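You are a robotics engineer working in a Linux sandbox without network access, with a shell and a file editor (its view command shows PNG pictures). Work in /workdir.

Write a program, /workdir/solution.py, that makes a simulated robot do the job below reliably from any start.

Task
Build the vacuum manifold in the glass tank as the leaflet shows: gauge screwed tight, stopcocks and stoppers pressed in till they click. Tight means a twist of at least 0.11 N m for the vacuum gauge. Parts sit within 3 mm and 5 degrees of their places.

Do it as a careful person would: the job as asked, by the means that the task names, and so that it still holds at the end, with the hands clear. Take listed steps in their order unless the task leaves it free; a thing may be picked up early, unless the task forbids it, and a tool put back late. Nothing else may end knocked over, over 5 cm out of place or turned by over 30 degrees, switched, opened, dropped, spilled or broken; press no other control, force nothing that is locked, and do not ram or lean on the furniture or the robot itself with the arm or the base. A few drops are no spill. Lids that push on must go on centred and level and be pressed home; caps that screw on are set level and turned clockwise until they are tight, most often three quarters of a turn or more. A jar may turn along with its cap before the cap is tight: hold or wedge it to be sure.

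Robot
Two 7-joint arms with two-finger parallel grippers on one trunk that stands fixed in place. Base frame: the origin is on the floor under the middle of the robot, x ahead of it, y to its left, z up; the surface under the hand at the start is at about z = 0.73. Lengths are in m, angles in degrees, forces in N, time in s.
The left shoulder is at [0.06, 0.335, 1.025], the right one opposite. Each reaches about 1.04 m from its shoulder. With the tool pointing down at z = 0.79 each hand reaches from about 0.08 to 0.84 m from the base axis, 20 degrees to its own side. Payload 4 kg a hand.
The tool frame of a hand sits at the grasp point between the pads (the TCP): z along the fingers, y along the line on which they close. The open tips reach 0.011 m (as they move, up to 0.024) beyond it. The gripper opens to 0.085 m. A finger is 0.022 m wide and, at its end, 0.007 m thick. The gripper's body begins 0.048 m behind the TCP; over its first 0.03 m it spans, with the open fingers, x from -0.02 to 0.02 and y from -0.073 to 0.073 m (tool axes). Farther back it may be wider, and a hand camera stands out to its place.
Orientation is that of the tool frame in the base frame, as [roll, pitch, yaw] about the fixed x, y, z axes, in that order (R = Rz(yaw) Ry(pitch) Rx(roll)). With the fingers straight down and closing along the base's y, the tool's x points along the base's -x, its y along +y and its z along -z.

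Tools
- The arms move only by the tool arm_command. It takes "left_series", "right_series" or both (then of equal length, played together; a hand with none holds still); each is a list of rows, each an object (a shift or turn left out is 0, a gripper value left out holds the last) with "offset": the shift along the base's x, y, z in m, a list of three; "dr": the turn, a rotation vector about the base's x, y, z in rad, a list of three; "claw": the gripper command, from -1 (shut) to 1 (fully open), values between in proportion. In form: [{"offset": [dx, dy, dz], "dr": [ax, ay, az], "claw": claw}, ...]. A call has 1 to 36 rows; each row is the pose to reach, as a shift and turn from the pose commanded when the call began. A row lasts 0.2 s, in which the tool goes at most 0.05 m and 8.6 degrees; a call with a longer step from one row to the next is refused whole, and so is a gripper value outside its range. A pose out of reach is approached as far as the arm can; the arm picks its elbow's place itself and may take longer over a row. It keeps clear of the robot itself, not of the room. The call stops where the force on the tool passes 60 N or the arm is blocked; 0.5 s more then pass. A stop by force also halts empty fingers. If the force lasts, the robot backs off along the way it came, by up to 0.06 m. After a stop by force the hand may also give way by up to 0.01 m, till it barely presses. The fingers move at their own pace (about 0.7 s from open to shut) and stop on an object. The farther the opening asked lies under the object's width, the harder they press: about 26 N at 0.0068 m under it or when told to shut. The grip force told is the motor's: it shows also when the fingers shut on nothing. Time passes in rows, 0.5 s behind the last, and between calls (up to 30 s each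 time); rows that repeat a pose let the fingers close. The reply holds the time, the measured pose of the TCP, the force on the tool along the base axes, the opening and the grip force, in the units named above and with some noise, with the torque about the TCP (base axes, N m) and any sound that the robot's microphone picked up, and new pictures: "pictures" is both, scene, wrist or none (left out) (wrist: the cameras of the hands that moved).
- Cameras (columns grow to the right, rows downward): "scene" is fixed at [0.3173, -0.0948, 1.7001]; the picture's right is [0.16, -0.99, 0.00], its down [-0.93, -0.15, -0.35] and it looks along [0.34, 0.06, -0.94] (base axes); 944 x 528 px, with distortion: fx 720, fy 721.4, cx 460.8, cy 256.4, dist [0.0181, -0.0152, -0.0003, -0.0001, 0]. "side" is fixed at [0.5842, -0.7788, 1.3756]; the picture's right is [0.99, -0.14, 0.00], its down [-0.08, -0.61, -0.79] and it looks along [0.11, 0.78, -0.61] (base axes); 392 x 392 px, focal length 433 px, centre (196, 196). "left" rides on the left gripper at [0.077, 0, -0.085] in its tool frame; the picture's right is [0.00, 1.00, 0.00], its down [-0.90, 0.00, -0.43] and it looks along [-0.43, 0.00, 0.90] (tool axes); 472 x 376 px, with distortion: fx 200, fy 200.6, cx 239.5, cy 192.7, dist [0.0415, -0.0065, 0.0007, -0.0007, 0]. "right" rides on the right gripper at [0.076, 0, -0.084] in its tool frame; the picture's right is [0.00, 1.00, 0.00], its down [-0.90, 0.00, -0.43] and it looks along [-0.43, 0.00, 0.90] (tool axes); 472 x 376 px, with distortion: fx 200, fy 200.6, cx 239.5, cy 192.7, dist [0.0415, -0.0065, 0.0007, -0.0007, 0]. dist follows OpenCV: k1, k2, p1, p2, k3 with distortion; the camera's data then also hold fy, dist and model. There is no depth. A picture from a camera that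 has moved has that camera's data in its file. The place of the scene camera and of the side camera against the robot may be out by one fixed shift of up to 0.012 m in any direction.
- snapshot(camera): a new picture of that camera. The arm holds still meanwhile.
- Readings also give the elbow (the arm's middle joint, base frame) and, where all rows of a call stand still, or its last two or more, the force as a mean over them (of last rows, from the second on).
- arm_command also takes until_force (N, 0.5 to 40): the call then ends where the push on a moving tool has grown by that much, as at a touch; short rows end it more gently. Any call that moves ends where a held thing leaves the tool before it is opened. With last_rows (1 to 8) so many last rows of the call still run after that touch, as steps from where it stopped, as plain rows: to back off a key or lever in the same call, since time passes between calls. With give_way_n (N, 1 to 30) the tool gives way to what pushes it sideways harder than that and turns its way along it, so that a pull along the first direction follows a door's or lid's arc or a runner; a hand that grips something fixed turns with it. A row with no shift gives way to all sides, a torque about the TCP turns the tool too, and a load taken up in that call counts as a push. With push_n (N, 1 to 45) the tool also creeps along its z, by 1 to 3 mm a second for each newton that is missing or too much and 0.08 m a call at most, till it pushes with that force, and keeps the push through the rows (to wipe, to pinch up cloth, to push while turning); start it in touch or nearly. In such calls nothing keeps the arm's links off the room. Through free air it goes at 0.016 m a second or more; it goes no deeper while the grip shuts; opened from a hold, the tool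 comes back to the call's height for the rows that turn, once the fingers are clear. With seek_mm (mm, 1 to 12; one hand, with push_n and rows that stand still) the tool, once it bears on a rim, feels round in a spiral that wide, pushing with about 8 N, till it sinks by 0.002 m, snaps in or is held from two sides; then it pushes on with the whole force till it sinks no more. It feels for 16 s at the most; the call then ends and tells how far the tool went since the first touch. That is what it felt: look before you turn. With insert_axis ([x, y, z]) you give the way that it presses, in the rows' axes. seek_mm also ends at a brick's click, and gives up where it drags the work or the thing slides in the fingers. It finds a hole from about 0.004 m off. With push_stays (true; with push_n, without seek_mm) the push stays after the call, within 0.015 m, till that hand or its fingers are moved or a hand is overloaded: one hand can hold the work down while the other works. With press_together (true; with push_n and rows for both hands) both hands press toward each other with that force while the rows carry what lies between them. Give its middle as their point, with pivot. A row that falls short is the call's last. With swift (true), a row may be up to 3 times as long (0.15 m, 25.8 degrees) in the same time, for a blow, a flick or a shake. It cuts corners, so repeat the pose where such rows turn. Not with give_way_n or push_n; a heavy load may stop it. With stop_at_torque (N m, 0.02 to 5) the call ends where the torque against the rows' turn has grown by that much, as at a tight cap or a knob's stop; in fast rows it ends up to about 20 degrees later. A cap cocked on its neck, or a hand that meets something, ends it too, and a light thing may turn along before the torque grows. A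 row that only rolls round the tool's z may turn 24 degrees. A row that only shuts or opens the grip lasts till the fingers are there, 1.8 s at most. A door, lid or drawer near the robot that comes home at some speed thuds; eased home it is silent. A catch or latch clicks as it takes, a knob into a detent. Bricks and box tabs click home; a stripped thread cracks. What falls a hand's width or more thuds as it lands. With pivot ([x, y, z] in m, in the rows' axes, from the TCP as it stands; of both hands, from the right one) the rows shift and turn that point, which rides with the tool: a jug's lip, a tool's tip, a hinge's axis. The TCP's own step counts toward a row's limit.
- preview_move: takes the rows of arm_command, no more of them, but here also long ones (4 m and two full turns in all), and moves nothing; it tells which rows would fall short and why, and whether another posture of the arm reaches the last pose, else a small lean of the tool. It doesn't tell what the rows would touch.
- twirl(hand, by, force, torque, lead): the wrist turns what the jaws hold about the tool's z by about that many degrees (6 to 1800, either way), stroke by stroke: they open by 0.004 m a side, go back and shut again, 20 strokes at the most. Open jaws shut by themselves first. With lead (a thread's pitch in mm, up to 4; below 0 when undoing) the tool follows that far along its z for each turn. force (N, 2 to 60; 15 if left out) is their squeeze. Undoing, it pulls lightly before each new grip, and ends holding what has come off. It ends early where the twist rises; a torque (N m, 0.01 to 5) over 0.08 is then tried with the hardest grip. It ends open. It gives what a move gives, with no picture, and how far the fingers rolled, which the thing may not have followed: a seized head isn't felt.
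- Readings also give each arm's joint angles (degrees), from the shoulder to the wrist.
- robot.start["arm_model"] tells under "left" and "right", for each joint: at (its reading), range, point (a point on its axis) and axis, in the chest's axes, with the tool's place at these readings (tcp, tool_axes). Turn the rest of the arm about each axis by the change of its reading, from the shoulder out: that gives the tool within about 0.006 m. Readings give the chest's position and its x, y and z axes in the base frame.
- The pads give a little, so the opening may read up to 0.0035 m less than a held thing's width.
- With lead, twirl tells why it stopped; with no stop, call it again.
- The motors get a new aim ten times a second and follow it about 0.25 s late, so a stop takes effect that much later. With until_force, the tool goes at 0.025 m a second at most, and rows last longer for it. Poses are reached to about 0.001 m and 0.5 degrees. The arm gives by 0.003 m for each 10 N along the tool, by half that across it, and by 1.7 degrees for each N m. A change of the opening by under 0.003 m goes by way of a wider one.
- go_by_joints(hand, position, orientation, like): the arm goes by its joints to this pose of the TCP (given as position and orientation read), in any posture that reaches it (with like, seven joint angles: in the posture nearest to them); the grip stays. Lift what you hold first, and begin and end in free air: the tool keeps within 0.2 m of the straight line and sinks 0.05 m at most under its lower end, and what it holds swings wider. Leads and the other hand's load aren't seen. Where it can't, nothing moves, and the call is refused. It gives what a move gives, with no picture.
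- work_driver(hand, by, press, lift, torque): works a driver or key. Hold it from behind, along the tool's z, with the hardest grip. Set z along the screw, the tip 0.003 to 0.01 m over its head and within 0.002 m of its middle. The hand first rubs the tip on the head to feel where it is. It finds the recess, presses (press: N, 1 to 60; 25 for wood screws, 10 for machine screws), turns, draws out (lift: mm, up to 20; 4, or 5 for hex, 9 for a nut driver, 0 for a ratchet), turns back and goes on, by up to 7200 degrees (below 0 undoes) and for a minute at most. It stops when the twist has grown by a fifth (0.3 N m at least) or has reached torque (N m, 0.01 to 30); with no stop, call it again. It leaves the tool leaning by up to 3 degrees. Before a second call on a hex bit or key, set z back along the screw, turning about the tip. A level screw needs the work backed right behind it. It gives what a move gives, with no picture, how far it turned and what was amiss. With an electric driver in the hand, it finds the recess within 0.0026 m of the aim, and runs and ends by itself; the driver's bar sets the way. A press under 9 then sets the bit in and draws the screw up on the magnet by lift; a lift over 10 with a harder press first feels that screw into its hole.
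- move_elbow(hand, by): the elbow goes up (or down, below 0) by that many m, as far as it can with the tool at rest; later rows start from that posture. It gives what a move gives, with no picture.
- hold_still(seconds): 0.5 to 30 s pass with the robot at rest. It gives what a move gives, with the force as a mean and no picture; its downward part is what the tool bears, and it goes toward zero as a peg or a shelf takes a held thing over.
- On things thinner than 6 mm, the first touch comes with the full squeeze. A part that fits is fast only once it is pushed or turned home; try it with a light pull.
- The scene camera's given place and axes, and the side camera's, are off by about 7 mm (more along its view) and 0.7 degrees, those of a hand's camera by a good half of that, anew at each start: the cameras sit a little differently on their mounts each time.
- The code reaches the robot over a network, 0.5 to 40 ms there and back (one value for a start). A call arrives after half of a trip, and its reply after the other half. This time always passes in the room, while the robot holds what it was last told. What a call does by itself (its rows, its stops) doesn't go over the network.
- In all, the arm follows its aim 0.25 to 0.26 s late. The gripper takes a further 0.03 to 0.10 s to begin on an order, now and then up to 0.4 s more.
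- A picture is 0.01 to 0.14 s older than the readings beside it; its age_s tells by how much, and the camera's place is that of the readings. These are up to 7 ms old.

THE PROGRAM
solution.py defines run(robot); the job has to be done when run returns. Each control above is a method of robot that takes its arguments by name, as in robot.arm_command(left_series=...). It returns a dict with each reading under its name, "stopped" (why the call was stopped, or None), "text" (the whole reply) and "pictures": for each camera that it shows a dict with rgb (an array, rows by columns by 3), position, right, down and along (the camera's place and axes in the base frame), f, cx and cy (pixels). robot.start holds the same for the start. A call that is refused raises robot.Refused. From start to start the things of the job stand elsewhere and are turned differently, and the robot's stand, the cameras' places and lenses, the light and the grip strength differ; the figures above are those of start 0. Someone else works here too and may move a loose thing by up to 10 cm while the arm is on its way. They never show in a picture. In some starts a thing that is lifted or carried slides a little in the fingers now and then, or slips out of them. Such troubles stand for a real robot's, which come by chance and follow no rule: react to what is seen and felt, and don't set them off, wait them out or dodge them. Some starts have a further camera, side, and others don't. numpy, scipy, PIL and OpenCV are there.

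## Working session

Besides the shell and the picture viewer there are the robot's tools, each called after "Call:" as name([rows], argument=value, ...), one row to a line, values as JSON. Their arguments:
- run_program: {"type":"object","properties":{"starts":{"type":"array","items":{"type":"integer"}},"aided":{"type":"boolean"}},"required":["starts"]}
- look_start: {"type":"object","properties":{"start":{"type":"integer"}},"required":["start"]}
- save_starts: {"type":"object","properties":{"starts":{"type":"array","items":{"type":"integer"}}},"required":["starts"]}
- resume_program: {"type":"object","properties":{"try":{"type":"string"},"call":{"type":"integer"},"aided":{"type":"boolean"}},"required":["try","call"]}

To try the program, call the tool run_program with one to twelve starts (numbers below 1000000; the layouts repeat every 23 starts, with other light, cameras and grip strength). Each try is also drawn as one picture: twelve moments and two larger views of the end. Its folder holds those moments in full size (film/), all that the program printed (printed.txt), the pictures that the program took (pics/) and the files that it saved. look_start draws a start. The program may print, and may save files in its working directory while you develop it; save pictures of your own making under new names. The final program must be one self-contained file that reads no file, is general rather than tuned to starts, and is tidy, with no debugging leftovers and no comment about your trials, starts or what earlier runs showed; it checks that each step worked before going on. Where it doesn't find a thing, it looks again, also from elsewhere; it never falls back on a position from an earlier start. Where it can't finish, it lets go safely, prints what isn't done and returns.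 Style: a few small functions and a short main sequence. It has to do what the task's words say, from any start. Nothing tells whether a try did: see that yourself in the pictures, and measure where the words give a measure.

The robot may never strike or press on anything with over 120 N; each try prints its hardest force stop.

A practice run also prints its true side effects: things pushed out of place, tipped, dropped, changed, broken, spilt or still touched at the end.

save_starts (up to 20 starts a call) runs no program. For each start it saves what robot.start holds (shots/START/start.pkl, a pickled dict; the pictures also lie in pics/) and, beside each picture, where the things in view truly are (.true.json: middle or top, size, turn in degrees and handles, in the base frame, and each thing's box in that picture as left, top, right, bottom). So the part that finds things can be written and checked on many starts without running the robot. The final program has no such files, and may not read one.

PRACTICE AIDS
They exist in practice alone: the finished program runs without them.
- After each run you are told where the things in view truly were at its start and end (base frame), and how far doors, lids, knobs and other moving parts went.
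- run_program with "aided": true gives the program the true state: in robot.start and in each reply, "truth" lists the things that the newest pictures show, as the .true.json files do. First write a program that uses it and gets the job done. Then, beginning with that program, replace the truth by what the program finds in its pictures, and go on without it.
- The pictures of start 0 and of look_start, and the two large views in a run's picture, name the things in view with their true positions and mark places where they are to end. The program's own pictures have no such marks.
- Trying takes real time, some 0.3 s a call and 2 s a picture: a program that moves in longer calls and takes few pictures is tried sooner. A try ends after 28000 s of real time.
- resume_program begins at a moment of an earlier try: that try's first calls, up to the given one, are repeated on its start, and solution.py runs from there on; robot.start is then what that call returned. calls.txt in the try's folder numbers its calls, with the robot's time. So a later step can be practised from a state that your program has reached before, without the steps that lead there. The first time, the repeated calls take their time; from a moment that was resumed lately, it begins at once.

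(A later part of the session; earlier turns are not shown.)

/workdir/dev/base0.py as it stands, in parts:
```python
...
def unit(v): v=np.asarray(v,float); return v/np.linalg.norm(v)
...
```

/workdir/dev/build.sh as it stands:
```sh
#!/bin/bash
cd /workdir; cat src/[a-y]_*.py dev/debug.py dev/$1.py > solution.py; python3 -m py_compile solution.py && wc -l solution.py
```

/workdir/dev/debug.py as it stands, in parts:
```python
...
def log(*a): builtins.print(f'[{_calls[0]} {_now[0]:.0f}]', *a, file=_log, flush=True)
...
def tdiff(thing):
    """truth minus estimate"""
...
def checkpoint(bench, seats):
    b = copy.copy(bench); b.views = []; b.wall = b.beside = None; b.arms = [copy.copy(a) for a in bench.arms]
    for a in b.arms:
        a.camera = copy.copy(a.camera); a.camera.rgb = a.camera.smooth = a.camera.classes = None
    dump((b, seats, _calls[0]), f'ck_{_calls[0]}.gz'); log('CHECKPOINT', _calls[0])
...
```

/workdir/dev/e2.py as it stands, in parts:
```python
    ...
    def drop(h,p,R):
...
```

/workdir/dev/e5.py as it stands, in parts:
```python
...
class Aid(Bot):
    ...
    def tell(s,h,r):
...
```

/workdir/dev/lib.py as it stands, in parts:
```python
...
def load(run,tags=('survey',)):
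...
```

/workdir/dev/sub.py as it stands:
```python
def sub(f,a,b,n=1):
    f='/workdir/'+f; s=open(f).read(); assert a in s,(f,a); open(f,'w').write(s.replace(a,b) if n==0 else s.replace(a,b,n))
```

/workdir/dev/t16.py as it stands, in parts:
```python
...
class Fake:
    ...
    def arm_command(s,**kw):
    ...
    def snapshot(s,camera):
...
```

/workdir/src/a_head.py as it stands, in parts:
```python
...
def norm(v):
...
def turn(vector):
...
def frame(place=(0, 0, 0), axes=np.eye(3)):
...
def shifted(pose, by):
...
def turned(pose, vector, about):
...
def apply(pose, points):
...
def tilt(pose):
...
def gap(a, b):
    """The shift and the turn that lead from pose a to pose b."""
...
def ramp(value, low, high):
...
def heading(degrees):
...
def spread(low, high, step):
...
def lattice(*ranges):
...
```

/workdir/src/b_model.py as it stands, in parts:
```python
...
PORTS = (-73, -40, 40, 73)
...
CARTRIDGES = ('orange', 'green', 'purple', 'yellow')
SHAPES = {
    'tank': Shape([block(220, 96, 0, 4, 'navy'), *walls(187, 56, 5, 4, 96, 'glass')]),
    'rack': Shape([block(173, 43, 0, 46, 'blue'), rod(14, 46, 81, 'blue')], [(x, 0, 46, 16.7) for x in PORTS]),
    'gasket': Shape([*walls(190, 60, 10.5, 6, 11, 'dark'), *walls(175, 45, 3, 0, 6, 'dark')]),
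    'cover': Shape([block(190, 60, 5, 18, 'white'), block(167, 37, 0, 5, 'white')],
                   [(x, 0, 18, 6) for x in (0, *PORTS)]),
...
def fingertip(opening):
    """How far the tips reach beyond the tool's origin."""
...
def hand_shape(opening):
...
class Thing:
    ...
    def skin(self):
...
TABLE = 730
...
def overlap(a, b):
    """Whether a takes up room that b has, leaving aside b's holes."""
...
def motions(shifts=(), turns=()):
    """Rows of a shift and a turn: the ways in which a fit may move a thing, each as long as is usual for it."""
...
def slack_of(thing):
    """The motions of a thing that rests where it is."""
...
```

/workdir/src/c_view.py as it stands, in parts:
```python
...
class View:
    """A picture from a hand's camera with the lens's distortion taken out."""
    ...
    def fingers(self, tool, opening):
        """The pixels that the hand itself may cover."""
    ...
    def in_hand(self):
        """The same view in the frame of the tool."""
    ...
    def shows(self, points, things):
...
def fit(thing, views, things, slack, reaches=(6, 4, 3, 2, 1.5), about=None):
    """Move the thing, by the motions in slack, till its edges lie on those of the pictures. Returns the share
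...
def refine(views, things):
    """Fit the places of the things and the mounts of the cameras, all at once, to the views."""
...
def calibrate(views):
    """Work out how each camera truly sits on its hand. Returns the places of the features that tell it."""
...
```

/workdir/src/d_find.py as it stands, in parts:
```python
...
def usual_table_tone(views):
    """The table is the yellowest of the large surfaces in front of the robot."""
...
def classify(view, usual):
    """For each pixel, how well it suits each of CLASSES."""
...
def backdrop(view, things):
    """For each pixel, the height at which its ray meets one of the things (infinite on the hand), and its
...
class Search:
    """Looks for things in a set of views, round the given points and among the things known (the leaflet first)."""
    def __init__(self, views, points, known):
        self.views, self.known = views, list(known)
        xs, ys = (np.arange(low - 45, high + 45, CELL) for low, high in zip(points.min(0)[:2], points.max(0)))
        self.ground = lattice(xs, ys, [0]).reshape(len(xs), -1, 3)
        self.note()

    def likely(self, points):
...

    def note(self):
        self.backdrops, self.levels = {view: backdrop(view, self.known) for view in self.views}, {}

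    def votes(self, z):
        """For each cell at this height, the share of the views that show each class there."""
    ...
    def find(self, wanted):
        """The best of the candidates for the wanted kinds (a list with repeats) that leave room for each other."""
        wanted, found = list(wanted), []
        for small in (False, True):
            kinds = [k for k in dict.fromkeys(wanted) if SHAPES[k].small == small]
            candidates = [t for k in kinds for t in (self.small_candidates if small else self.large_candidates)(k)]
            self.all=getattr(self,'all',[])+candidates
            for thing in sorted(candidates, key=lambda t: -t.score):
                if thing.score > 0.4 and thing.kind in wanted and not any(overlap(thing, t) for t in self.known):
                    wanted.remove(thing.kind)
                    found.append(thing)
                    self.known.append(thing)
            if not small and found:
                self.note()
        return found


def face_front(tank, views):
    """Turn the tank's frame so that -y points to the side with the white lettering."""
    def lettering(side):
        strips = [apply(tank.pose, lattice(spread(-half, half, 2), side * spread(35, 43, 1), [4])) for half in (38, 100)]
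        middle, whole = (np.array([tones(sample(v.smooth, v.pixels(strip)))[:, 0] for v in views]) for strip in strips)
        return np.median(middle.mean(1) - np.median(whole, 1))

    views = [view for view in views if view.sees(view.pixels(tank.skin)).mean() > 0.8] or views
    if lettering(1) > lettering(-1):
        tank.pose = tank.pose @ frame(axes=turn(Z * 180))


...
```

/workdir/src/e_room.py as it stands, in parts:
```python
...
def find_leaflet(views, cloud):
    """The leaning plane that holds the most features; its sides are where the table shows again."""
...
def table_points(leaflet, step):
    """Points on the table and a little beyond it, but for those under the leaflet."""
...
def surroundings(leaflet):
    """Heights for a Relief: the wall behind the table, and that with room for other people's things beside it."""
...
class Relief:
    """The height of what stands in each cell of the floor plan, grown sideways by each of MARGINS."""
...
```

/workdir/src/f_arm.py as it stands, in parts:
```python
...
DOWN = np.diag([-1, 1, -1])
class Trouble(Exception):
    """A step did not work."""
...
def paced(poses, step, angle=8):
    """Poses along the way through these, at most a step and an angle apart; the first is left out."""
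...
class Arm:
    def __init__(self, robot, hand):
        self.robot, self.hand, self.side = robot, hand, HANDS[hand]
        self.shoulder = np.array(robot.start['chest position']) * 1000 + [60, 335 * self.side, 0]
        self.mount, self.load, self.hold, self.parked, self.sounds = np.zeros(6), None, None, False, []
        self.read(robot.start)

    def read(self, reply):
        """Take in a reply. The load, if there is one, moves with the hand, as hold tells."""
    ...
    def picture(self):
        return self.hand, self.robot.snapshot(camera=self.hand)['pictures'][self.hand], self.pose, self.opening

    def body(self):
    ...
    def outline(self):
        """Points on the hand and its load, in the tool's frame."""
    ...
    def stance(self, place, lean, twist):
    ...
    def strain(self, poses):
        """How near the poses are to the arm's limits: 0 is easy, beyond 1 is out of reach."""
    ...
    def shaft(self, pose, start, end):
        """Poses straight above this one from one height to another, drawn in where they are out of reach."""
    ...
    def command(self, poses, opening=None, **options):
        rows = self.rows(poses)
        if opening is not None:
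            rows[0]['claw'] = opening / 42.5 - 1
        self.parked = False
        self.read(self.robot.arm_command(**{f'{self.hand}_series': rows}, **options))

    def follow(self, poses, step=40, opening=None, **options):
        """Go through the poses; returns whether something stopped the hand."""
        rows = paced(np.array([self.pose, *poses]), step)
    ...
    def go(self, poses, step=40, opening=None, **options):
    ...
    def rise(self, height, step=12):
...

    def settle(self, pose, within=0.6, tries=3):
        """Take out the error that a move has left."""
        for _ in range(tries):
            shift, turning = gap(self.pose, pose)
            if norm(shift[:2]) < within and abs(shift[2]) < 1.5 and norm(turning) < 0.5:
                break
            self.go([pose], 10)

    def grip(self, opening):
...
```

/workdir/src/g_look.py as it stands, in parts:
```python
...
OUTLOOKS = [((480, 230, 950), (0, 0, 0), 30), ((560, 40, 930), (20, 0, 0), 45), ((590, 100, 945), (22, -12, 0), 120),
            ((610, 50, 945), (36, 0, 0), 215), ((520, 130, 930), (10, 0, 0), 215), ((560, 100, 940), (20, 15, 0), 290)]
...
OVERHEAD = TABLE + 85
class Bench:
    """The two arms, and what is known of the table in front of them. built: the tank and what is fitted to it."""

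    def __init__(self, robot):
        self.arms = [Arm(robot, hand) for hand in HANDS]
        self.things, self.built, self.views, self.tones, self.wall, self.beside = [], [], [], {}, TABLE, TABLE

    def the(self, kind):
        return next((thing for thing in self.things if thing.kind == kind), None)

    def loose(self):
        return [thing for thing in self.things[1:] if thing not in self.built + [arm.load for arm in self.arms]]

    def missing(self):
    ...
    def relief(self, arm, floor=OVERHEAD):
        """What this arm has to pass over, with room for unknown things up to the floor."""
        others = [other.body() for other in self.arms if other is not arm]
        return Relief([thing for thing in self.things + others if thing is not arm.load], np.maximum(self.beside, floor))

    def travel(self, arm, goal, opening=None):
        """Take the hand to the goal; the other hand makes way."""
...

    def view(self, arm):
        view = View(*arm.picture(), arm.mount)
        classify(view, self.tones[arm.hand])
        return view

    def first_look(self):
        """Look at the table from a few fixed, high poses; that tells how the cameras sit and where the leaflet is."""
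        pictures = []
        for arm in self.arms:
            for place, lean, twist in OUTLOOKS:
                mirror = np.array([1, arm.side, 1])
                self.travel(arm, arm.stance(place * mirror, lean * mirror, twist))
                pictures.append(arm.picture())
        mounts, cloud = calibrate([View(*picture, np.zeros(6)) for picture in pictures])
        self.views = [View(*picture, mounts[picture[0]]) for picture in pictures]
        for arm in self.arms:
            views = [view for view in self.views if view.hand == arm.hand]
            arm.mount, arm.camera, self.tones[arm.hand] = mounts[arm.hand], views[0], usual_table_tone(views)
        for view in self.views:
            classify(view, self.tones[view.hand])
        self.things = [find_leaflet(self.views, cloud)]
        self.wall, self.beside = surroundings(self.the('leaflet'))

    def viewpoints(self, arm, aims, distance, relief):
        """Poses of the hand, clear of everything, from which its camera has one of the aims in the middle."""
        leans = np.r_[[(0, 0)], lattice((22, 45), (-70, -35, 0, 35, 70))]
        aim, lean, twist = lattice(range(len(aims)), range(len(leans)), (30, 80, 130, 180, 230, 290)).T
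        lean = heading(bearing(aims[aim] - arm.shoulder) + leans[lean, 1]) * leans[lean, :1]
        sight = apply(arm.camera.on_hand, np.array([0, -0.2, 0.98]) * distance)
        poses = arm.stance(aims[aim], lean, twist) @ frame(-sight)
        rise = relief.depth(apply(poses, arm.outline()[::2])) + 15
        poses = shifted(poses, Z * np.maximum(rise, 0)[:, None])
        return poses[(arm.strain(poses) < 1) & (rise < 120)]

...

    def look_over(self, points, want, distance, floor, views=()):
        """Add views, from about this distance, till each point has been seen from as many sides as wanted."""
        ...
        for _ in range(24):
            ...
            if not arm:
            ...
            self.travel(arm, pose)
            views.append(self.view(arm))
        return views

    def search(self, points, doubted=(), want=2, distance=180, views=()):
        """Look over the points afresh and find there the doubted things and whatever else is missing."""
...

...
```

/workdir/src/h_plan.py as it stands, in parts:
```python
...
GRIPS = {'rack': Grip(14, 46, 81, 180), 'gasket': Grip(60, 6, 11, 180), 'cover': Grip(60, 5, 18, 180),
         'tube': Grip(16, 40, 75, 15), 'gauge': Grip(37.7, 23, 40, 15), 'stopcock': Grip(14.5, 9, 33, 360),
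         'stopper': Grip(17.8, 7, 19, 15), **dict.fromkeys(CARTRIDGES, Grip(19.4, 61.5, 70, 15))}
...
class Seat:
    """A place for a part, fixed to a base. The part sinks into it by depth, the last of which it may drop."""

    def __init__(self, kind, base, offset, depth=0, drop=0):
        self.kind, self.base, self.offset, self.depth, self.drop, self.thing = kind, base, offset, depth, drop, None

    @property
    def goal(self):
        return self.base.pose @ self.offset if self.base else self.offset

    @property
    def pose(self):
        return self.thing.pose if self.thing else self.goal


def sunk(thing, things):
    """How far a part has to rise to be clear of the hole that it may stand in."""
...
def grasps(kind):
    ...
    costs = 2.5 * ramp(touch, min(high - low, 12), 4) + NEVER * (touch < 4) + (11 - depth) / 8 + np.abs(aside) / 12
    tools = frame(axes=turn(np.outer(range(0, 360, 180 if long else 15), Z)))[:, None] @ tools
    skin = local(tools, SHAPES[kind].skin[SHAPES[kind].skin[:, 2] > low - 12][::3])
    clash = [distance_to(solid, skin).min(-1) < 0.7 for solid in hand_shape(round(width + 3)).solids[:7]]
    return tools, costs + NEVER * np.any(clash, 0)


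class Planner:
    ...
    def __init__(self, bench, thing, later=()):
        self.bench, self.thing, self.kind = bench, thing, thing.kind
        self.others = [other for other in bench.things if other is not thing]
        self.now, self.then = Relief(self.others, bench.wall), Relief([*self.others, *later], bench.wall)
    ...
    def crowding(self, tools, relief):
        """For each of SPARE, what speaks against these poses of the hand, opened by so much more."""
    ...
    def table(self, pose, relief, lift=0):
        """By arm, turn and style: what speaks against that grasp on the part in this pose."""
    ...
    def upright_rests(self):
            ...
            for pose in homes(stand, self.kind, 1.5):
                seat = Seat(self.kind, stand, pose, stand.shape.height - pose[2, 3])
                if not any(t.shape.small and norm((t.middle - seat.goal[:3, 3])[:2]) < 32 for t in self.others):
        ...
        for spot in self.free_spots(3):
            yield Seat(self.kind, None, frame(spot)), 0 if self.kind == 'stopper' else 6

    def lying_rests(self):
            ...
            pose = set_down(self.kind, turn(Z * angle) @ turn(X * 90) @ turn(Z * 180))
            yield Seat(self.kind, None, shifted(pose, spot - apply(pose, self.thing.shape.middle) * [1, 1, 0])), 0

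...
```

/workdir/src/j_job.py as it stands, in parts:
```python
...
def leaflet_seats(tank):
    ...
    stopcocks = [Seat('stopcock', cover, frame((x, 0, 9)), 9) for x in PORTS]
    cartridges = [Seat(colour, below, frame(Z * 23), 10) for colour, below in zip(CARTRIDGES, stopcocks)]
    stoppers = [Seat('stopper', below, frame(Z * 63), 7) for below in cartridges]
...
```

```bash
cd /workdir/dev; python3 - <<'E'
from sub import sub
# ---- find
s=open('/workdir/src/d_find.py').read()
s=s.replace("""        self.ground = lattice(xs, ys, [0]).reshape(len(xs), -1, 3)
        self.note()
""","""        self.ground = lattice(xs, ys, [0]).reshape(len(xs), -1, 3)
        self.backdrops, self.levels = {view: backdrop(view, known) for view in views}, {}
""").replace("""    def note(self):
        self.backdrops, self.levels = {view: backdrop(view, self.known) for view in self.views}, {}

""","").replace("self.views, self.known = views, list(known)","self.views, self.known = views, known")
a,b=s.index("        wanted, found = list(wanted), []"),s.index("def face_front")
s=s[:a]+'''        wanted, found = list(wanted), []
        candidates = [thing for kind in dict.fromkeys(wanted)
                      for thing in (self.small_candidates if SHAPES[kind].small else self.large_candidates)(kind)]
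        self.all=candidates
        for thing in sorted(candidates, key=lambda t: -t.score):
            if thing.score > 0.4 and thing.kind in wanted and not any(overlap(thing, t) for t in self.known + found):
                wanted.remove(thing.kind)
                found.append(thing)
        return found


'''+s[b:]
open('/workdir/src/d_find.py','w').write(s)

# ---- look
s=open('/workdir/src/g_look.py').read()
s=s.replace("""        self.things, self.built, self.views, self.tones, self.wall, self.beside = [], [], [], {}, TABLE, TABLE
""","""        self.things, self.confirmed, self.wall, self.beside = [], set(), TABLE, TABLE
""").replace('''"""The two arms, and what is known of the table in front of them. built: the tank and what is fitted to it."""''','''"""The two arms, and the things known on the table in front of them, the leaflet first."""''')
s=s.replace("""        return [thing for thing in self.things[1:] if thing not in self.built + [arm.load for arm in self.arms]]
""","""        return [thing for thing in self.things[1:] if not thing.base and all(arm.load is not thing for arm in self.arms)]

    def others(self, *things):
        return [thing for thing in self.things if thing not in things]

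    def riders(self, thing):
        \"\"\"The parts that have been fitted to a thing, and those fitted to them.\"\"\"
        return [rider for part in self.things if part.base is thing for rider in (part, *self.riders(part))]

    def move(self, thing, pose):
        for rider in self.riders(thing):
            rider.pose = pose @ inv(thing.pose) @ rider.pose
        thing.pose = pose
""")
s=s.replace("""        others = [other.body() for other in self.arms if other is not arm]
        return Relief([thing for thing in self.things + others if thing is not arm.load], np.maximum(self.beside, floor))
""","""        hands = [other.body() for other in self.arms if other is not arm]
        return Relief(self.others(arm.load) + hands, np.maximum(self.beside, floor))
""")
a,b=s.index("    def view(self, arm):"),s.index("    def viewpoints")
s=s[:a]+'''    def first_look(self):
        """Views of the table from a few fixed, high poses; they tell how the cameras sit and where the leaflet is."""
        views = []
        for arm in self.arms:
            for place, lean, twist in OUTLOOKS:
                mirror = np.array([1, arm.side, 1])
                self.travel(arm, arm.stance(place * mirror, lean * mirror, twist))
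                views.append(arm.picture())
            arm.camera, arm.tone = views[-1], usual_table_tone(views[-len(OUTLOOKS):])
            for view in views[-len(OUTLOOKS):]:
                classify(view, arm.tone)
        self.things = [find_leaflet(views, calibrate(views))]
        self.wall, self.beside = surroundings(self.things[0])
        return views

'''+s[b:]
s=s.replace("views.append(self.view(arm))","views.append(arm.view())").replace("def look_over(self, points, want, distance, floor, views=()):","def look_over(self, points, want, distance, floor=OVERHEAD, views=()):")
s=s[:s.index("    def search(self")]+'''    def find(self, views, points, small, doubted=()):
        """Find the doubted things and the missing ones, either the small or the large, round the points."""
        stale = [thing for thing in doubted if thing.shape.small == small]
        wanted = [kind for kind in self.missing() if SHAPES[kind].small == small] + [thing.kind for thing in stale]
        known = self.others(*[t for thing in doubted if thing.shape.small >= small for t in (thing, *self.riders(thing))])
        for new in Search(views, points, known).find(wanted) if wanted else ():
            if new.kind == 'tank':
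                face_front(new, views)
            old = min((t for t in stale if t.kind == new.kind), key=lambda t: norm(t.middle - new.middle), default=None)
            log('   found', new.kind, new.middle, round(tilt(new.pose)), round(new.score, 2), old and gap(old.pose, new.pose)[0], tdiff(new))
            if old:
                stale.remove(old)
                if norm(old.middle - new.middle) < 3:
                    self.confirmed.add(old)
                old.score = new.score
                self.move(old, new.pose)
            else:
                self.things.append(new)
        self.things = self.others(*[thing for thing in stale if not self.riders(thing)])

    def search(self, points, doubted, want, distance):
        """Look over the points afresh and find there the doubted things and whatever else is missing."""
        views = self.look_over(points, want, distance)
        for small in (False, True):
            self.find(views, points, small, doubted)

    def inspect(self, thing):
        """Look at a thing from nearby and settle anew what it is and how it lies."""
        self.search(thing.skin[::len(thing.skin) // 40] + Z, [thing], 1.3 if thing.shape.small else 0.8, 180)

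    def look_for(self, doubted=()):
        """Find things that are no longer where they were, and any other that is missing."""
        for thing in doubted:
            if thing in self.things:
                around = thing.middle * [1, 1, 0] + lattice(spread(-110, 110, 20), spread(-110, 110, 20), [TABLE + 20])
                upon = [t for t in self.loose() if t.shape.small and norm(t.middle - thing.middle) < thing.shape.radius]
                self.search(around, list({thing, *upon}), 1.7, 220)
        for distance in (260, 190):
            if self.missing():
                self.search(table_points(self.things[0], 30), [t for t in self.loose() if t.score < 0.5], 2, distance)

    def survey(self):
        views = self.first_look()
        points = table_points(self.things[0], 30)
        views = self.look_over(points, 3, 300, OVERHEAD + 35, views)
        for small in (False, True):
            self.find(views, points, small)
            refine(views, [thing for thing in self.loose() if thing.score > 0.5])
        log('mounts', *[arm.camera.mount for arm in self.arms])
        for thing in self.loose():
            if thing.kind != 'tube' and (thing.score < 0.55 or tilt(thing.pose) > 3):
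                self.inspect(thing)
        self.look_for()

    def refit(self, thing, views, slack):
        """Where the views show a thing, and how clearly; not a number if they cannot tell."""
        trial, others = copy.copy(thing), self.others(thing)
        views = [view for view in views if view.shows(apply(thing.pose, thing.shape.edges[::3, 0]), others).mean() > 0.4]
        score = fit(trial, views, others, slack) if views else np.nan
        return trial.pose, score

    def check(self, arm, place, focus):
        """Take a picture, refit the load and the thing in focus to it, and see that the things round the place
        are still there. If one has been moved, find it again and raise Trouble."""
        view, doubted = arm.view(), []
        if arm.load:
            arm.watch_load(view)
        for thing in self.things[1:]:
            near = thing in self.loose() and thing.kind != 'tube' and norm((thing.middle - place)[:2]) < 110 + thing.shape.radius
            if thing is focus or near:
                pose, score = self.refit(thing, [view], slack_of(thing))
                log('   seen', '*' * (thing is focus), thing.kind, round(score, 2), 'was', round(thing.score, 2), gap(thing.pose, pose)[0], round(gap(thing.pose, pose)[1][2], 1), tdiff(Thing(thing.kind, pose)))
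                if score < (0.35 if thing is focus else 0.2):
                    doubted += [thing] * (thing not in self.confirmed)
                elif thing is focus and score > 0:
                    self.move(thing, pose)
        if doubted:
            self.look_for([self.the('tank') if thing.base else thing for thing in doubted])
            raise Trouble(f'the {doubted[0].kind} was not where it had been')
'''
open('/workdir/src/g_look.py','w').write(s)

# ---- arm
sub('src/f_arm.py',"""        self.mount, self.load, self.hold, self.parked, self.sounds = np.zeros(6), None, None, False, []
""","""        self.camera, self.tone, self.load, self.hold, self.parked, self.sounds = None, None, None, None, False, []
""")
sub('src/f_arm.py',"""        return self.hand, self.robot.snapshot(camera=self.hand)['pictures'][self.hand], self.pose, self.opening
""","""        picture = self.robot.snapshot(camera=self.hand)['pictures'][self.hand]
        return View(self.hand, picture, self.pose, self.opening, self.camera.mount if self.camera else np.zeros(6))

    def view(self):
        view = self.picture()
        classify(view, self.tone)
        return view

    def watch_load(self, view):
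        \"\"\"Follow the load if it has slid or tipped in the fingers.\"\"\"
        held = Thing(self.load.kind, self.hold)
        spin = [self.hold[:3, 2] * 8] * (held.kind == 'stopcock')
        slack = motions([X * 0.25, Y * 0.15, self.pose[2, :3] * 1.5], [Y, *spin])
        score = fit(held, [view.in_hand()], [], slack, (9, 6, 4, 3, 2, 1.5), Z * (fingertip(self.opening) - 6))
        change = norm(held.skin - apply(self.hold, held.shape.skin)).max()
        log('   hold', held.kind, round(score, 2), 'change', round(change, 1), *gap(self.hold, held.pose), tdiff(Thing(held.kind, self.pose @ held.pose)))
        if score > 0.3 and (held.shape.small or change > 3):
            self.hold, self.load.pose = held.pose, self.pose @ held.pose
""")
sub('src/f_arm.py',"""        self.read(self.robot.arm_command(**{f'{self.hand}_series': rows}, **options))
""","""        self.read(self.robot.arm_command(**{f'{self.hand}_series': rows}, **options))
        if self.load and self.opening < GRIPS[self.load.kind].width - 4:
            raise Trouble(f'the {self.load.kind} slipped out of the fingers')
""")
E
cat > /workdir/src/i_act.py <<'E'


# ---------------------------------------------------------------- picking and placing

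DOWNWARD = {'insert_axis': [0, 0, -1]}
PRESS = {'rack': 3, 'gasket': 5, 'cover': 8, 'gauge': 4, 'stopcock': 5, 'stopper': 4}
CLICKS = ('stopcock', 'stopper')
TIGHT = 0.22


def hover(bench, arm, focus, where, height, opening=None):
    """Come down to this height over where(), a pose that follows the thing in focus, and look at it."""
    def tips():
        return apply(where(), Z * 20)

    tall = max([OVERHEAD] + [t.skin[:, 2].max() for t in bench.others(arm.load)[1:]
                             if norm((t.middle - tips())[:2]) < 120 + t.shape.radius])
    safe = tall + 12 - apply(where(), arm.outline())[:, 2].min()
    bench.travel(arm, arm.shaft(where(), 0, max(safe, height))[-1], opening)
    bench.check(arm, tips(), focus)
    if safe > height + 15:
        arm.go(arm.shaft(where(), safe, height), 20)
        bench.check(arm, tips(), focus)


def grip(arm, thing):
    """Shut the fingers on the thing, which thereby comes to their middle and squares up with them."""
    arm.grip(0)
    if not -3.5 < arm.opening - GRIPS[thing.kind].width < 2:
        raise Trouble(f'the fingers did not shut on the {thing.kind} as they should')
    hold = inv(arm.pose) @ thing.pose
    middle = apply(hold, Z * GRIPS[thing.kind].high)
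    level = hold[:3, 2] if thing.shape.small or thing.kind == 'rack' else hold[:3, 0]
    hold = turned(hold, np.degrees(np.cross(level, unit(level * [1, 0, 1]))), middle)
    arm.load, arm.hold = thing, shifted(hold, -Y * middle[1])


def pick(bench, thing, move):
    arm, planned = move.arm, thing.pose
    clear = thing.skin[:, 2].max() - apply(thing.pose @ move.grasp, hand_shape(round(move.opening)).skin)[:, 2].min()
    hover(bench, arm, thing, lambda: thing.pose @ move.grasp, clear + 15, move.opening)
    if norm(gap(planned, thing.pose)[0]) > 5:
        raise Trouble(f'the {thing.kind} stands a little elsewhere than planned for')
    tool = thing.pose @ move.grasp
    arm.go(arm.shaft(tool, arm.pose[2, 3] - tool[2, 3], clear + 3), 12)
    arm.settle(shifted(tool, Z * (clear + 3)), 1)
    if arm.follow([tool], 4, until_force=4) and arm.pose[2, 3] > tool[2, 3] + 2:
        raise Trouble(f'the fingers met something on their way to the {thing.kind}')
    arm.settle(tool)
    grip(arm, thing)
    arm.rise(sunk(thing, bench.things) + 20)


def enter(arm, tool, seat):
    """Get the tip of the load into the seat: dab at it a few times, then feel round for the way in."""
    def over_rim():
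        return arm.pose[2, 3] - tool[2, 3] - seat.depth

    for dab in range(8 if seat.kind == 'stopper' else 3):
        aim = shifted(tool, heading(dab * 140) * 0.7 * (dab > 1))
        arm.settle(shifted(aim, Z * (seat.depth + 2.5)), 0.5, 3, True)
        arm.follow([shifted(aim, Z * (seat.depth - 4))], 1, until_force=2.5)
        log('   dab', dab, round(over_rim(), 1), (arm.pose - tool)[:2, 3])
        if over_rim() < -2.2:
            return True
    if seat.kind != 'stopper':
        arm.command([arm.pose] * 3, push_n=5, seek_mm=4, **DOWNWARD)
    return over_rim() < -2.2


def lower(arm, tool, seat):
    """Lower the load into the seat. Returns how much is left to go."""
    if not seat.depth:
        arm.settle(shifted(tool, Z * 2.5))
    if not seat.depth or enter(arm, tool, seat):
        for height, step in (seat.drop + 4, 5), (seat.drop or -1, 1.2):
            if arm.pose[2, 3] - tool[2, 3] > height + step:
                arm.follow([shifted(arm.pose, Z * (tool[2, 3] + height - arm.pose[2, 3]))], step, until_force=2.5)
        if seat.final and seat.kind in PRESS:
            arm.command([arm.pose] * 6, push_n=PRESS[seat.kind], give_way_n=1, **DOWNWARD)
    return arm.pose[2, 3] - tool[2, 3] - seat.drop


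def let_go(arm, opening, rise):
    arm.load = None
    arm.grip(opening)
    arm.rise(rise)


def place(bench, move):
    """Put the load in the move's seat, and see that it is there."""
    arm, seat, thing, base = move.arm, move.seat, move.arm.load, move.seat.footing

    def tool():
        return seat.goal @ move.spin @ inv(arm.hold)

    aside = 0 * Z if thing.shape.small else 85 * base.pose[:3, 1] * np.sign(base.pose[:3, 1] @ (arm.shoulder - base.middle))
    hover(bench, arm, base, lambda: shifted(tool(), aside), seat.depth + 30)
    arm.go([shifted(tool(), Z * max(arm.pose[2, 3] - tool()[2, 3], seat.depth + 10)), shifted(tool(), Z * (seat.depth + 3))], 15)
    heard = len(arm.sounds)
    log('   aim', thing.kind, seat.goal[:3, 3])
    left = lower(arm, tool(), seat)
    log('   left', round(left, 1), 'off', (arm.pose - tool())[:2, 3], arm.sounds[heard:])
    if left > 2.5 + 3 * (seat.final and thing.kind == 'gauge'):
        arm.rise(seat.depth + 10 - left, 6)
        raise Trouble(f'the {thing.kind} did not go in')
    thing.pose = shifted(seat.goal @ move.spin, (arm.pose - tool())[:3, 3] * [1, 1, 0] * (not base))
    let_go(arm, move.release, seat.drop + 45)
    if seat.final:
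        seat.thing, thing.base, thing.pose = thing, base, seat.goal
    pose, score = bench.refit(thing, [arm.view()], slack_of(thing))
    log('   placed', thing.kind, round(score, 2), *gap(thing.pose, pose), tdiff(Thing(thing.kind, pose)))


def strokes(bench, gauge):
    """The arm and the poses of its hand, round the gauge clockwise, that make the longest stroke."""
    relief, best = Relief(bench.others(gauge), bench.wall), (0, None, None)
    for arm, lean in itertools.product(bench.arms, (0, 8, -8, 16, -16, 25, -25)):
        tool = frame(Z * 35, turn(Y * lean) @ DOWN) @ frame(Z * (7 - fingertip(38)))
        poses = frame(gauge.pose[:3, 3], turn(np.outer(np.arange(0, -720, -7.5), Z))) @ tool
        free = (arm.strain(shifted(poses, Z * 10)) < 0.8) & (relief.crowding(apply(poses, hand_shape(54).skin)) < 2)
        runs, count = ndimage.label(free)
        for run in (poses[runs == i + 1] for i in range(count)):
            best = max(best, (len(run) - abs(lean) / 2 - 4 * arm.parked, arm, run), key=lambda option: option[0])
    return best[1:]


def creep(arm, poses, axis):
    """Turn on in small steps; returns whether the twist about the upright axis came up to TIGHT."""
    def twist():
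        return arm.torque[2] + np.cross(arm.pose[:3, 3] - axis, arm.force)[2] / 1000

    rest = twist()
    for pose in paced(poses, 10, 4):
        arm.command([frame([*pose[:2, 3], arm.pose[2, 3]], pose[:3, :3])] * 3, push_n=5, **DOWNWARD)
        log('   twist', round(twist() - rest, 2))
        if twist() - rest > TIGHT:
            return True
    return False


def screw_in(bench, gauge):
    """Turn the gauge clockwise in strokes till the twist rises, and then slowly till it is tight."""
    arm, poses = strokes(bench, gauge)
    log('   stroke', arm.hand, len(poses), tilt(poses[0]))
    around, snug = inv(gauge.pose) @ poses, False
    hover(bench, arm, gauge.base, lambda: gauge.pose @ around[0], 30, 54)
    poses = gauge.pose @ around
    for _ in range(30):
        arm.go([poses[0]], 8)
        arm.settle(poses[0])
        arm.grip(0)
        if abs(arm.opening - GRIPS['gauge'].width) > 3:
            raise Trouble('the fingers did not shut on the gauge as they should')
        if snug and creep(arm, poses[:8], gauge.middle):
            return let_go(arm, 54, 40)
        snug = not snug and arm.follow(shifted(poses, Z * (arm.pose - poses[0])[2, 3]), push_n=5, stop_at_torque=0.15, **DOWNWARD)
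        arm.grip(54)
        arm.go(poses[np.argmin(norm(gap(poses, arm.pose)[1]))::-1])
    raise Trouble('the gauge did not get tight')
E
python3 - <<'E'
from sub import sub
sub('src/f_arm.py','''    def settle(self, pose, within=0.6, tries=3):
        """Take out the error that a move has left."""
        for _ in range(tries):
            shift, turning = gap(self.pose, pose)
            if norm(shift[:2]) < within and abs(shift[2]) < 1.5 and norm(turning) < 0.5:
                break
            self.go([pose], 10)
''','''    def settle(self, pose, within=0.6, tries=3):
        """Take out the error that a move has left."""
        for _ in range(tries):
            shift, turning = gap(self.pose, pose)
            if norm(shift[:2]) < within and abs(shift[2]) < 1.2 and norm(turning) < 0.5:
                break
            self.go([pose], 10)
''')
sub('src/i_act.py',"0.5, 3, True)","0.5)")
sub('src/h_plan.py','''    """A place for a part, fixed to a base. The part sinks into it by depth, the last of which it may drop."""

    def __init__(self, kind, base, offset, depth=0, drop=0):
        self.kind, self.base, self.offset, self.depth, self.drop, self.thing = kind, base, offset, depth, drop, None

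    @property
    def goal(self):
        return self.base.pose @ self.offset if self.base else self.offset

    @property
    def pose(self):
        return self.thing.pose if self.thing else self.goal
''','''    """A place for a part on a base: a thing, another seat or None for the table. The part sinks into it by
    depth, the last of which it may drop. A seat that is not final is only a rest on the way."""

    def __init__(self, kind, base, offset, depth=0, drop=0, final=True):
        self.kind, self.base, self.offset, self.depth, self.drop, self.final = kind, base, offset, depth, drop, final
        self.thing = None

    @property
    def footing(self):
        return getattr(self.base, 'thing', self.base)

    @property
    def goal(self):
        return (self.footing.pose if self.footing else self.base.goal if self.base else frame()) @ self.offset
''')
sub('src/h_plan.py',"Seat(self.kind, stand, pose, stand.shape.height - pose[2, 3])","Seat(self.kind, stand, pose, stand.shape.height - pose[2, 3], final=False)")
sub('src/h_plan.py',"Seat(self.kind, None, frame(spot)), 0","Seat(self.kind, None, frame(spot), final=False), 0")
sub('src/h_plan.py',"""            yield Seat(self.kind, None, shifted(pose, spot - apply(pose, self.thing.shape.middle) * [1, 1, 0])), 0""","""            pose = shifted(pose, spot - apply(pose, self.thing.shape.middle) * [1, 1, 0])
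            yield Seat(self.kind, None, pose, final=False), 0""")
sub('src/h_plan.py',"self.others = [other for other in bench.things if other is not thing]","self.others = bench.others(thing)")
sub('src/h_plan.py',"    tools = frame(axes=turn(np.outer(range(0, 360, 180 if long else 15), Z)))[:, None] @ tools\n","    tools = frame(axes=turn(np.outer(range(0, 360, 180 if long else 15), Z)))[:, None] @ tools\n    costs = costs + 1.5 * (kind == 'stopcock') * ramp(tools[..., 1, 0], -0.7, 0)\n")
sub('src/j_job.py',"Seat(colour, below, frame(Z * 23), 10) for colour, below in zip(CARTRIDGES, stopcocks)]","Seat(colour, cover, frame((x, 0, 32)), 10) for colour, x in zip(CARTRIDGES, PORTS)]")
sub('dev/debug.py',"b = copy.copy(bench); b.views = [];","b = copy.copy(bench);")
E
cd ..; bash dev/build.sh m2
```

```text
1668 solution.py
```

Call:
run_program(starts=[6], aided=true)

```text
start 6: the program ran to its end; ended at 396 s after 245 calls; force stops 0; side effects: vm gasket is still touched; picture: runs/024_start6/film.png
truly, at the start (base frame, m): manifold tank middle [0.655, 0.027, 0.778], turned -90.0 degrees; collecting rack middle [0.513, 0.238, 0.77], turned 176.0 degrees; tank gasket middle [0.482, 0.08, 0.735], turned -108.0 degrees; manifold cover middle [0.473, -0.267, 0.739], turned 104.0 degrees; collecting tube middle [0.654, 0.312, 0.771], turned -92.0 degrees; orange cartridge middle [0.766, 0.202, 0.765], turned -5.0 degrees; collecting tube middle [0.653, 0.276, 0.771], turned -92.0 degrees; green cartridge middle [0.549, 0.333, 0.765], turned -126.0 degrees; collecting tube middle [0.652, 0.24, 0.771], turned -92.0 degrees; purple cartridge middle [0.761, 0.126, 0.765], turned -153.0 degrees; collecting tube middle [0.65, 0.204, 0.771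], turned -92.0 degrees; yellow cartridge middle [0.754, -0.038, 0.765], turned -92.0 degrees; vacuum gauge middle [0.75, -0.138, 0.75], turned 75.0 degrees; stopcock middle [0.572, -0.059, 0.746], turned -8.0 degrees; cartridge stopper middle [0.487, -0.132, 0.739], turned 58.0 degrees; stopcock middle [0.647, -0.285, 0.746], turned -26.0 degrees
truly, at the end (base frame, m): manifold tank middle [0.651, 0.028, 0.778], turned -88.0 degrees; collecting rack middle [0.651, 0.027, 0.782], turned -88.0 degrees; tank gasket middle [0.652, 0.027, 0.842], turned 93.0 degrees; manifold cover middle [0.473, -0.267, 0.739], turned 104.0 degrees; collecting tube middle [0.653, -0.046, 0.783], turned 91.0 degrees; orange cartridge middle [0.766, 0.202, 0.765], turned -5.0 degrees; collecting tube middle [0.65, 0.067, 0.783], turned -148.0 degrees; green cartridge middle [0.549, 0.333, 0.765], turned -126.0 degrees; collecting tube middle [0.652, -0.013, 0.783], turned -148.0 degrees; purple cartridge middle [0.761, 0.126, 0.765], turned -153.0 degrees; collecting tube middle [0.649, 0.1, 0.783], turned -88.0 degrees; yellow cartridge middle [0.754, -0.038, 0.765], turned -92.0 degrees; vacuum gauge middle [0.75, -0.138, 0.75], turned 75.0 degrees; stopcock middle [0.572, -0.059, 0.746], turned -8.0 degrees; cartridge stopper middle [0.487, -0.132, 0.739], turned 58.0 degrees; stopcock middle [0.647, -0.285, 0.746], turned -26.0 degrees
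EXC     carry(bench, thing, move)
    ~~~~~^^^^^^^^^^^^^^^^^^^^
  File "solution.py", line 1541, in carry
    raise Trouble(f'the {thing.kind} did not go in')
<run_path>.Trouble: the gasket did not go in

real 314
```

```bash
cd /workdir; cat > dev/lg.sh <<'E'
#!/bin/bash
# lg.sh RUNPREFIX FROM TO [grep -v pattern]: compact view of a log between two patterns
f=$(ls /workdir/runs/$1*/log.txt | head -1)
sed -n "/$2/,/$3/p" $f | grep -v "${4:-snap [0-9]}" | sed 's/ q \[.*\] el [0-9.]*//; s/\[ */[/g; s/  */ /g; s/stopped in row \([0-9]*\) ([a-z]* hand): the force on the tool changed.*/STOP\1/; s/until_force/uf/; s/ arm / /; s/the [a-z]* tool went since the first touch/went/' | cut -c1-${W:-170}
E
chmod +x dev/lg.sh; dev/lg.sh 024 "found tank\|found rack" "MOVE gasket" "snap [0-9]\|arm \|hem\|seen  " | head -90;  dev/lg.sh 024 "MOVE gasket" "TROUBLE" "snap [0-9]\|seen  " | head -48
```

```text
[56 79] found tank [655. 26.8 778. ] 0 0.86 None T[0. 0.2 0. ] tilt 0 dyaw -0.0
[56 79] found rack [513.1 236.8 770.5] 0 0.85 None T[-0.1 1.2 -0.5] tilt 0 dyaw 0.4
[56 79] found gasket [482.3 79.4 735.5] 0 0.84 None T[-0.3 0.6 -0.5] tilt 0 dyaw -0.0
[56 79] found parts stand [680. -198.7 737.5] 0 0.79 None 
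[56 79] found cover [473.3 -267.4 739. ] 0 0.71 None T[-0.3 0.4 0. ] tilt 0 dyaw -0.5
[56 79] found tube stand [680.7 256.8 743.5] 0 0.67 None 
[56 79] found stopcock [573.1 -56.5 746.5] 0 0.85 None T[-0.7 0.2 -0.5] tilt 0 dyaw -1.4
[56 79] found stopper [581.4 -219.8 739.5] 0 0.83 None T?
[56 79] found stopper [566.6 96.5 739.5] 0 0.82 None T?
[56 79] found stopcock [559.1 -133.9 746.5] 0 0.8 None T?
[56 79] found tube [650.7 203.5 771. ] 0 0.8 None T[-0.7 0.5 0. ] tilt 0
[56 79] found stopper [487.7 -132.1 739.5] 0 0.79 None T[-0.7 0.1 -0.5] tilt 0
[56 79] found tube [654.5 311.8 771. ] 0 0.78 None T[-0.5 0.2 0. ] tilt 0
[56 79] found stopper [811.3 -240.7 739.5] 0 0.77 None T?
[56 79] found stopcock [648.2 -283.3 746.5] 0 0.76 None T[0.1 0.8 -0.5] tilt 0 dyaw 0.7
[56 79] found tube [653.2 275.4 771. ] 0 0.72 None T[-0.2 0.6 0. ] tilt 0
[56 79] found tube [652. 239.5 771. ] 0 0.71 None T[0. 0.5 0. ] tilt 0
[56 79] found orange [766. 201.9 765. ] 0 0.71 None T[-0. 0.1 0. ] tilt 0
[56 79] found purple [761.2 125.4 765. ] 0 0.7 None T[-0.2 0.6 0. ] tilt 0
[56 79] found stopcock [773.9 -241.2 746.5] 0 0.7 None T?
[56 79] found green [549.2 332.3 765. ] 0 0.68 None T[-0.2 0.7 0. ] tilt 0
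[56 79] found yellow [753.7 -39. 765. ] 0 0.61 None T[0.3 1. 0. ] tilt 0
[56 79] found gauge [750.1 -137.9 750. ] 0 0.6 None T[-0.1 -0.1 0. ] tilt 0
[56 79] mounts [3.3 5.1 0.2 0.5 0.2 -0.3] [-0.9 -2.6 0.4 0.3 -0. -0. ]
[56 79] CHECKPOINT 56
[57 79] MOVE rack [513.1 236.9 770.5] 0 left 1.1 lean 0 open 36 36 to seat
[59 114] seen * rack 0.77 was 0.85 [0.2 0.2 0. ] 0.1 T[-0.3 0.9 -0.5] tilt 0 dyaw 0.3
[66 127] hold rack 0.71 change 1.2 [-0.6 -0.2 0.8] [0. -0.6 -0. ] T[-0.5 0.4 1.1] tilt 0 dyaw -0.1
[66 127] seen * tank nan was 0.86 [0. 0. 0.] 0.0 T[0. 0.3 0. ] tilt 0 dyaw 0.0
[67 130] aim rack [655. 26.7 742. ]
[71 135] dab 0 -4.9 [1. 0.4]
[74 142] left 0.0 off [1.8 0.4] []
[77 145] placed rack 0.67 [1.1 -0.6 0. ] [0. 0. 0.1] T[-0.1 0.9 -0.5] tilt 0 dyaw -0.1
[77 145] CHECKPOINT 77
[78 145] MOVE tube [650.7 203.5 771. ] 0 left 6.6 lean 0 open 38 21 to seat
[80 150] seen * tube 0.96 was 0.8 [-0.1 -0.4 0. ] 0.0 T[-0.6 0.9 0. ] tilt 0
[90 161] hold tube 0.67 change 1.1 [-1. -0.2 -0.3] [0. -0.8 0. ] T[0.5 0.9 0.1] tilt 1
[90 161] seen * rack 0.89 was 0.85 [1.5 -0.8 0. ] 0.1 T[-0.4 1.1 -0.5] tilt 0 dyaw -0.1
[92 162] hold tube 0.79 change 0.6 [-0.4 -0.2 0.4] [-0. -0.3 -0. ] T[0.5 -0.1 1.4] tilt 1
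[92 162] seen * rack 0.76 was 0.85 [0.1 0.2 0. ] -0.0 T[-0.5 0.9 -0.5] tilt 0 dyaw -0.1
[93 164] aim tube [656.4 99.1 746. ]
[95 167] dab 0 -4.7 [0.2 0. ]
[97 170] left 0.6 off [-0.6 -0.3] []
[100 173] placed tube 0.9 [0.2 -1.9 0. ] [0. 0. 0.] T[0.4 0.8 0.5] tilt 0
[100 173] CHECKPOINT 100
[101 173] MOVE tube [654.5 311.6 771. ] 0 left 8.5 lean 8 open 38 21 to seat
[103 177] seen * tube 0.99 was 0.78 [-0.2 -0.8 0. ] 0.0 T[-0.4 1.1 0. ] tilt 0
[112 190] hold tube 0.48 change 0.3 [-0. 0. -0.2] [0. 0. 0.] T[-0.3 -1.2 0.6] tilt 0
[112 190] seen * rack 0.85 was 0.85 [-0.1 -0.9 0. ] 0.0 T[-0.4 0.9 -0.5] tilt 0 dyaw -0.1
[114 192] hold tube 0.59 change 3.8 [-1.4 0. -3.5] [0. -0.6 -0. ] T[-0.1 -1.2 -2.9] tilt 0
[114 192] seen * rack 0.85 was 0.85 [0.2 0. 0. ] -0.0 T[-0.6 0.9 -0.5] tilt 0 dyaw -0.1
[115 193] aim tube [656.7 -47.9 746. ]
[118 197] dab 0 -0.4 [0.2 0.2]
[122 202] dab 1 -4.5 [0.1 0.1]
[124 205] left -0.2 off [-0.9 0.1] []
[127 208] placed tube 0.84 [-1.8 -0.2 0. ] [0. 0. 0.] T[0.1 0.1 -0.5] tilt 0
[127 208] CHECKPOINT 127
[128 208] MOVE tube [653.2 275.5 771. ] 0 left 7.0 lean 0 open 38 27 to seat
[130 214] seen * tube 0.97 was 0.72 [-0.3 -1. 0. ] 0.0 T[-1. 1.5 0. ] tilt 0
[132 216] seen * tube 0.98 was 0.72 [-0.4 0.3 0. ] 0.0 T[-0.6 1.2 0. ] tilt 0
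[139 225] hold tube 0.69 change 1.4 [-1.3 -0.2 -0.4] [0. -1.1 0. ] T[-0.6 -0.4 0.7] tilt 0
[139 225] seen * rack 0.67 was 0.85 [-1.3 0. 0. ] 0.0 T[0.7 0.8 -0.5] tilt 0 dyaw -0.1
[141 226] hold tube 0.83 change 0.4 [-0.2 -0.1 0.2] [0. -0.2 -0. ] T[-0.1 -0.2 0.5] tilt 1
[141 226] seen * rack 0.65 was 0.85 [-0. -0.2 0. ] -0.1 T[0.7 1.1 -0.5] tilt 0 dyaw 0.0
[142 227] aim tube [655.3 64.9 746. ]
[143 230] dab 0 -3.1 [0.7 2. ]
[145 233] left -0.4 off [1.1 1.5] []
[148 236] placed tube 0.97 [-0.3 0.2 0. ] [0. 0. 0.] T[0. 0.9 -0.5] tilt 0
[148 236] CHECKPOINT 148
[149 236] MOVE tube [652. 239.6 771. ] 0 left 7.5 lean 0 open 38 27 to seat
[151 239] seen * tube 0.96 was 0.71 [-0.4 -0.7 0. ] 0.0 T[-0.6 1.1 0. ] tilt 0
[153 240] seen * tube 0.97 was 0.71 [-0.3 0.2 0. ] 0.0 T[-0.3 0.9 0. ] tilt 0
[160 249] hold tube 0.72 change 1.5 [-1.4 -0.2 -0.2] [0. -1.3 0. ] T[0.2 -0. -0. ] tilt 0
[160 249] seen * rack 0.7 was 0.85 [-0.5 0.8 0. ] 0.1 T[0.2 1.3 -0.5] tilt 0 dyaw -0.1
[162 250] hold tube 0.84 change 0.4 [-0.3 -0.1 -0.1] [0. -0.3 -0. ] T[-0.4 -0.2 0.1] tilt 1
[162 250] seen * rack 0.67 was 0.85 [0.2 -0.2 0. ] -0.1 T[0. 1.4 -0.5] tilt 0 dyaw -0.0
[163 252] aim tube [655. -14.4 746. ]
[167 256] dab 0 -4.7 [-0.1 0.6]
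[169 260] left -0.3 off [0.3 -0.2] []
[172 263] placed tube 0.96 [-0.7 -0.6 0. ] [0. 0. 0.] T[0.7 1.1 -0.5] tilt 0
[172 263] CHECKPOINT 172
[173 263] MOVE gasket [482.3 79.4 735.5] 0 left 7.0 lean 0 open 82 82 to seat
[215 334] found tank [651. 27.4 778. ] 0 0.58 [-3.9 0.7 0. ] T[-0. 0.6 0. ] tilt 0 dyaw -0.1
[215 334] found stopcock [572.9 -56.3 746.5] 0 0.78 [-0.1 0.2 0. ] T[-0. -0.1 -0.5] tilt 0 dyaw 11.2
[215 334] found stopper [566.3 96.8 739.5] 0 0.71 [-0.3 0.3 0. ] T?
[215 334] found yellow [753.7 -39.1 765. ] 0 0.61 [-0.1 -0.2 0. ] T[0.3 1.1 0. ] tilt 0
[215 334] TROUBLE the tank was not where it had been
[218 344] hold gasket 0.48 change 1.2 [0.2 0.1 1. ] [0. 0.1 -0. ] T[-0.3 0.8 1.4] tilt 2 dyaw -0.8
[218 344] seen * tank 0.83 was 0.58 [-0.3 -0.1 0. ] -0.0 T[0.3 0.7 0. ] tilt 0 dyaw -0.1
[219 347] aim gasket [650.7 27.3 820. ]
[173 263] MOVE gasket [482.3 79.4 735.5] 0 left 7.0 lean 0 open 82 82 to seat
[174 265] l 7 p [481.5 80.4 862.1] w 82.4 F [0.0, 0.1, 0.5] Mz 0.02
[175 265] seen * gasket 0.78 was 0.84 [-0.5 0.1 0. ] 0.0 T[0.2 0.5 -0.5] tilt 0 dyaw -0.1
[176 267] l 6 p [480.5 78.7 769.2] w 82.4 F [0.4, -0.3, -0.4] Mz -0.01
[177 267] seen * gasket 0.89 was 0.84 [0.3 -0.1 0. ] 0.0 T[-0.1 0.6 -0.5] tilt 0 dyaw -0.1
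[178 268] l 3 p [482. 79.8 756.3] w 82.4 F [-0.9, 0.3, -0.4] Mz -0.01
[179 269] l 3 uf=4 p [482.7 79.2 749.4] w 82.4 F [-0.1, -0.2, 0.1] Mz 0.03
[180 270] l 2 p [481.3 79.4 752.2] w 82.4 F [-0.2, -0.2, 0.5] Mz -0.02
[181 271] l 2 p [483. 79.2 750.8] w 82.4 F [0.6, -0.5, 0.1] Mz 0.02
[182 272] l 2 p [481.9 79.1 749.8] w 82.4 F [-0.7, 0.0, -0.9] Mz -0.02
[183 274] l 1 p [482. 79.1 750.3] w 60.0 F [-0.3, 0.1, -0.1] Mz 0.01
[184 275] l 3 p [482.9 80.5 771.5] w 60.0 F [0.6, -0.1, -0.3] Mz -0.03
[185 281] l 28 p [569. 25.8 874.2] w 60.0 F [-0.8, -0.2, -0.7] Mz 0.0
[186 281] hold gasket 0.55 change 1.3 [-0.8 0. -0. ] [-0. -0.7 -0. ] T[-0. 0.3 0.6] tilt 1 dyaw -0.5
[186 281] seen * tank nan was 0.86 [0. 0. 0.] 0.0 T[0. 0.3 0. ] tilt 0 dyaw 0.0
[187 283] l 9 p [655.5 27.4 852.2] w 60.0 F [0.4, 0.0, 0.5] Mz -0.01
[187 283] aim gasket [655. 26.7 820. ]
[188 284] l 2 p [654.7 27.6 848.6] w 60.0 F [-0.4, -0.7, -0.9] Mz 0.02
[189 285] l 2 p [654.4 26.9 847.7] w 60.0 F [0.0, -0.2, -1.1] Mz -0.01
[190 286] l 2 p [655.4 27. 848.6] w 60.0 F [0.3, 0.2, -0.7] Mz 0.0
[191 288] l 8 uf=2.5 p [655.5 26.8 846.3] w 60.0 F [-0.7, 0.1, 1.1] Mz -0.02 STOP4
[191 288] dab 0 0.0 [0.5 -0.3]
[192 288] l 2 p [655.4 27.4 849.3] w 60.0 F [0.1, 0.7, 0.5] Mz -0.04
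[193 289] l 2 p [655.4 27.3 849.3] w 60.0 F [0.5, 0.4, -0.6] Mz 0.01
[194 291] l 9 uf=2.5 p [654.8 26.3 845.7] w 60.0 F [0.3, -0.2, -0.2] Mz -0.03 STOP7
[194 291] dab 1 -0.6 [-0.2 -0.8]
[195 292] l 2 p [654.8 27.7 847.7] w 60.0 F [0.0, 0.6, -0.8] Mz 0.02
[196 293] l 2 p [654.6 26.3 849.5] w 60.0 F [-0.7, 0.0, 0.0] Mz 0.01
[197 294] l 2 p [655.9 26.3 848.8] w 60.0 F [-0.5, 0.1, -0.9] Mz -0.03
[198 296] l 8 uf=2.5 p [656. 25.2 846.3] w 60.0 F [0.0, -0.8, 0.1] Mz 0.02 STOP4
[198 296] dab 2 0.0 [1. -1.9]
[199 313] l 3 push_n=5 seek_mm=4 p [651.3 24.7 844.4] w 60.0 F [2.9, 1.6, 3.6] Mz 0.71 went: [-0.0049, -0.0006, -0.0017]
[199 313] left 4.1 off [-3.7 -2.4] []
[200 314] l 3 p [648.6 23.5 853. ] w 60.0 F [0.6, -0.6, -0.8] Mz 0.01
[200 314] TROUBLE the gasket did not go in
```

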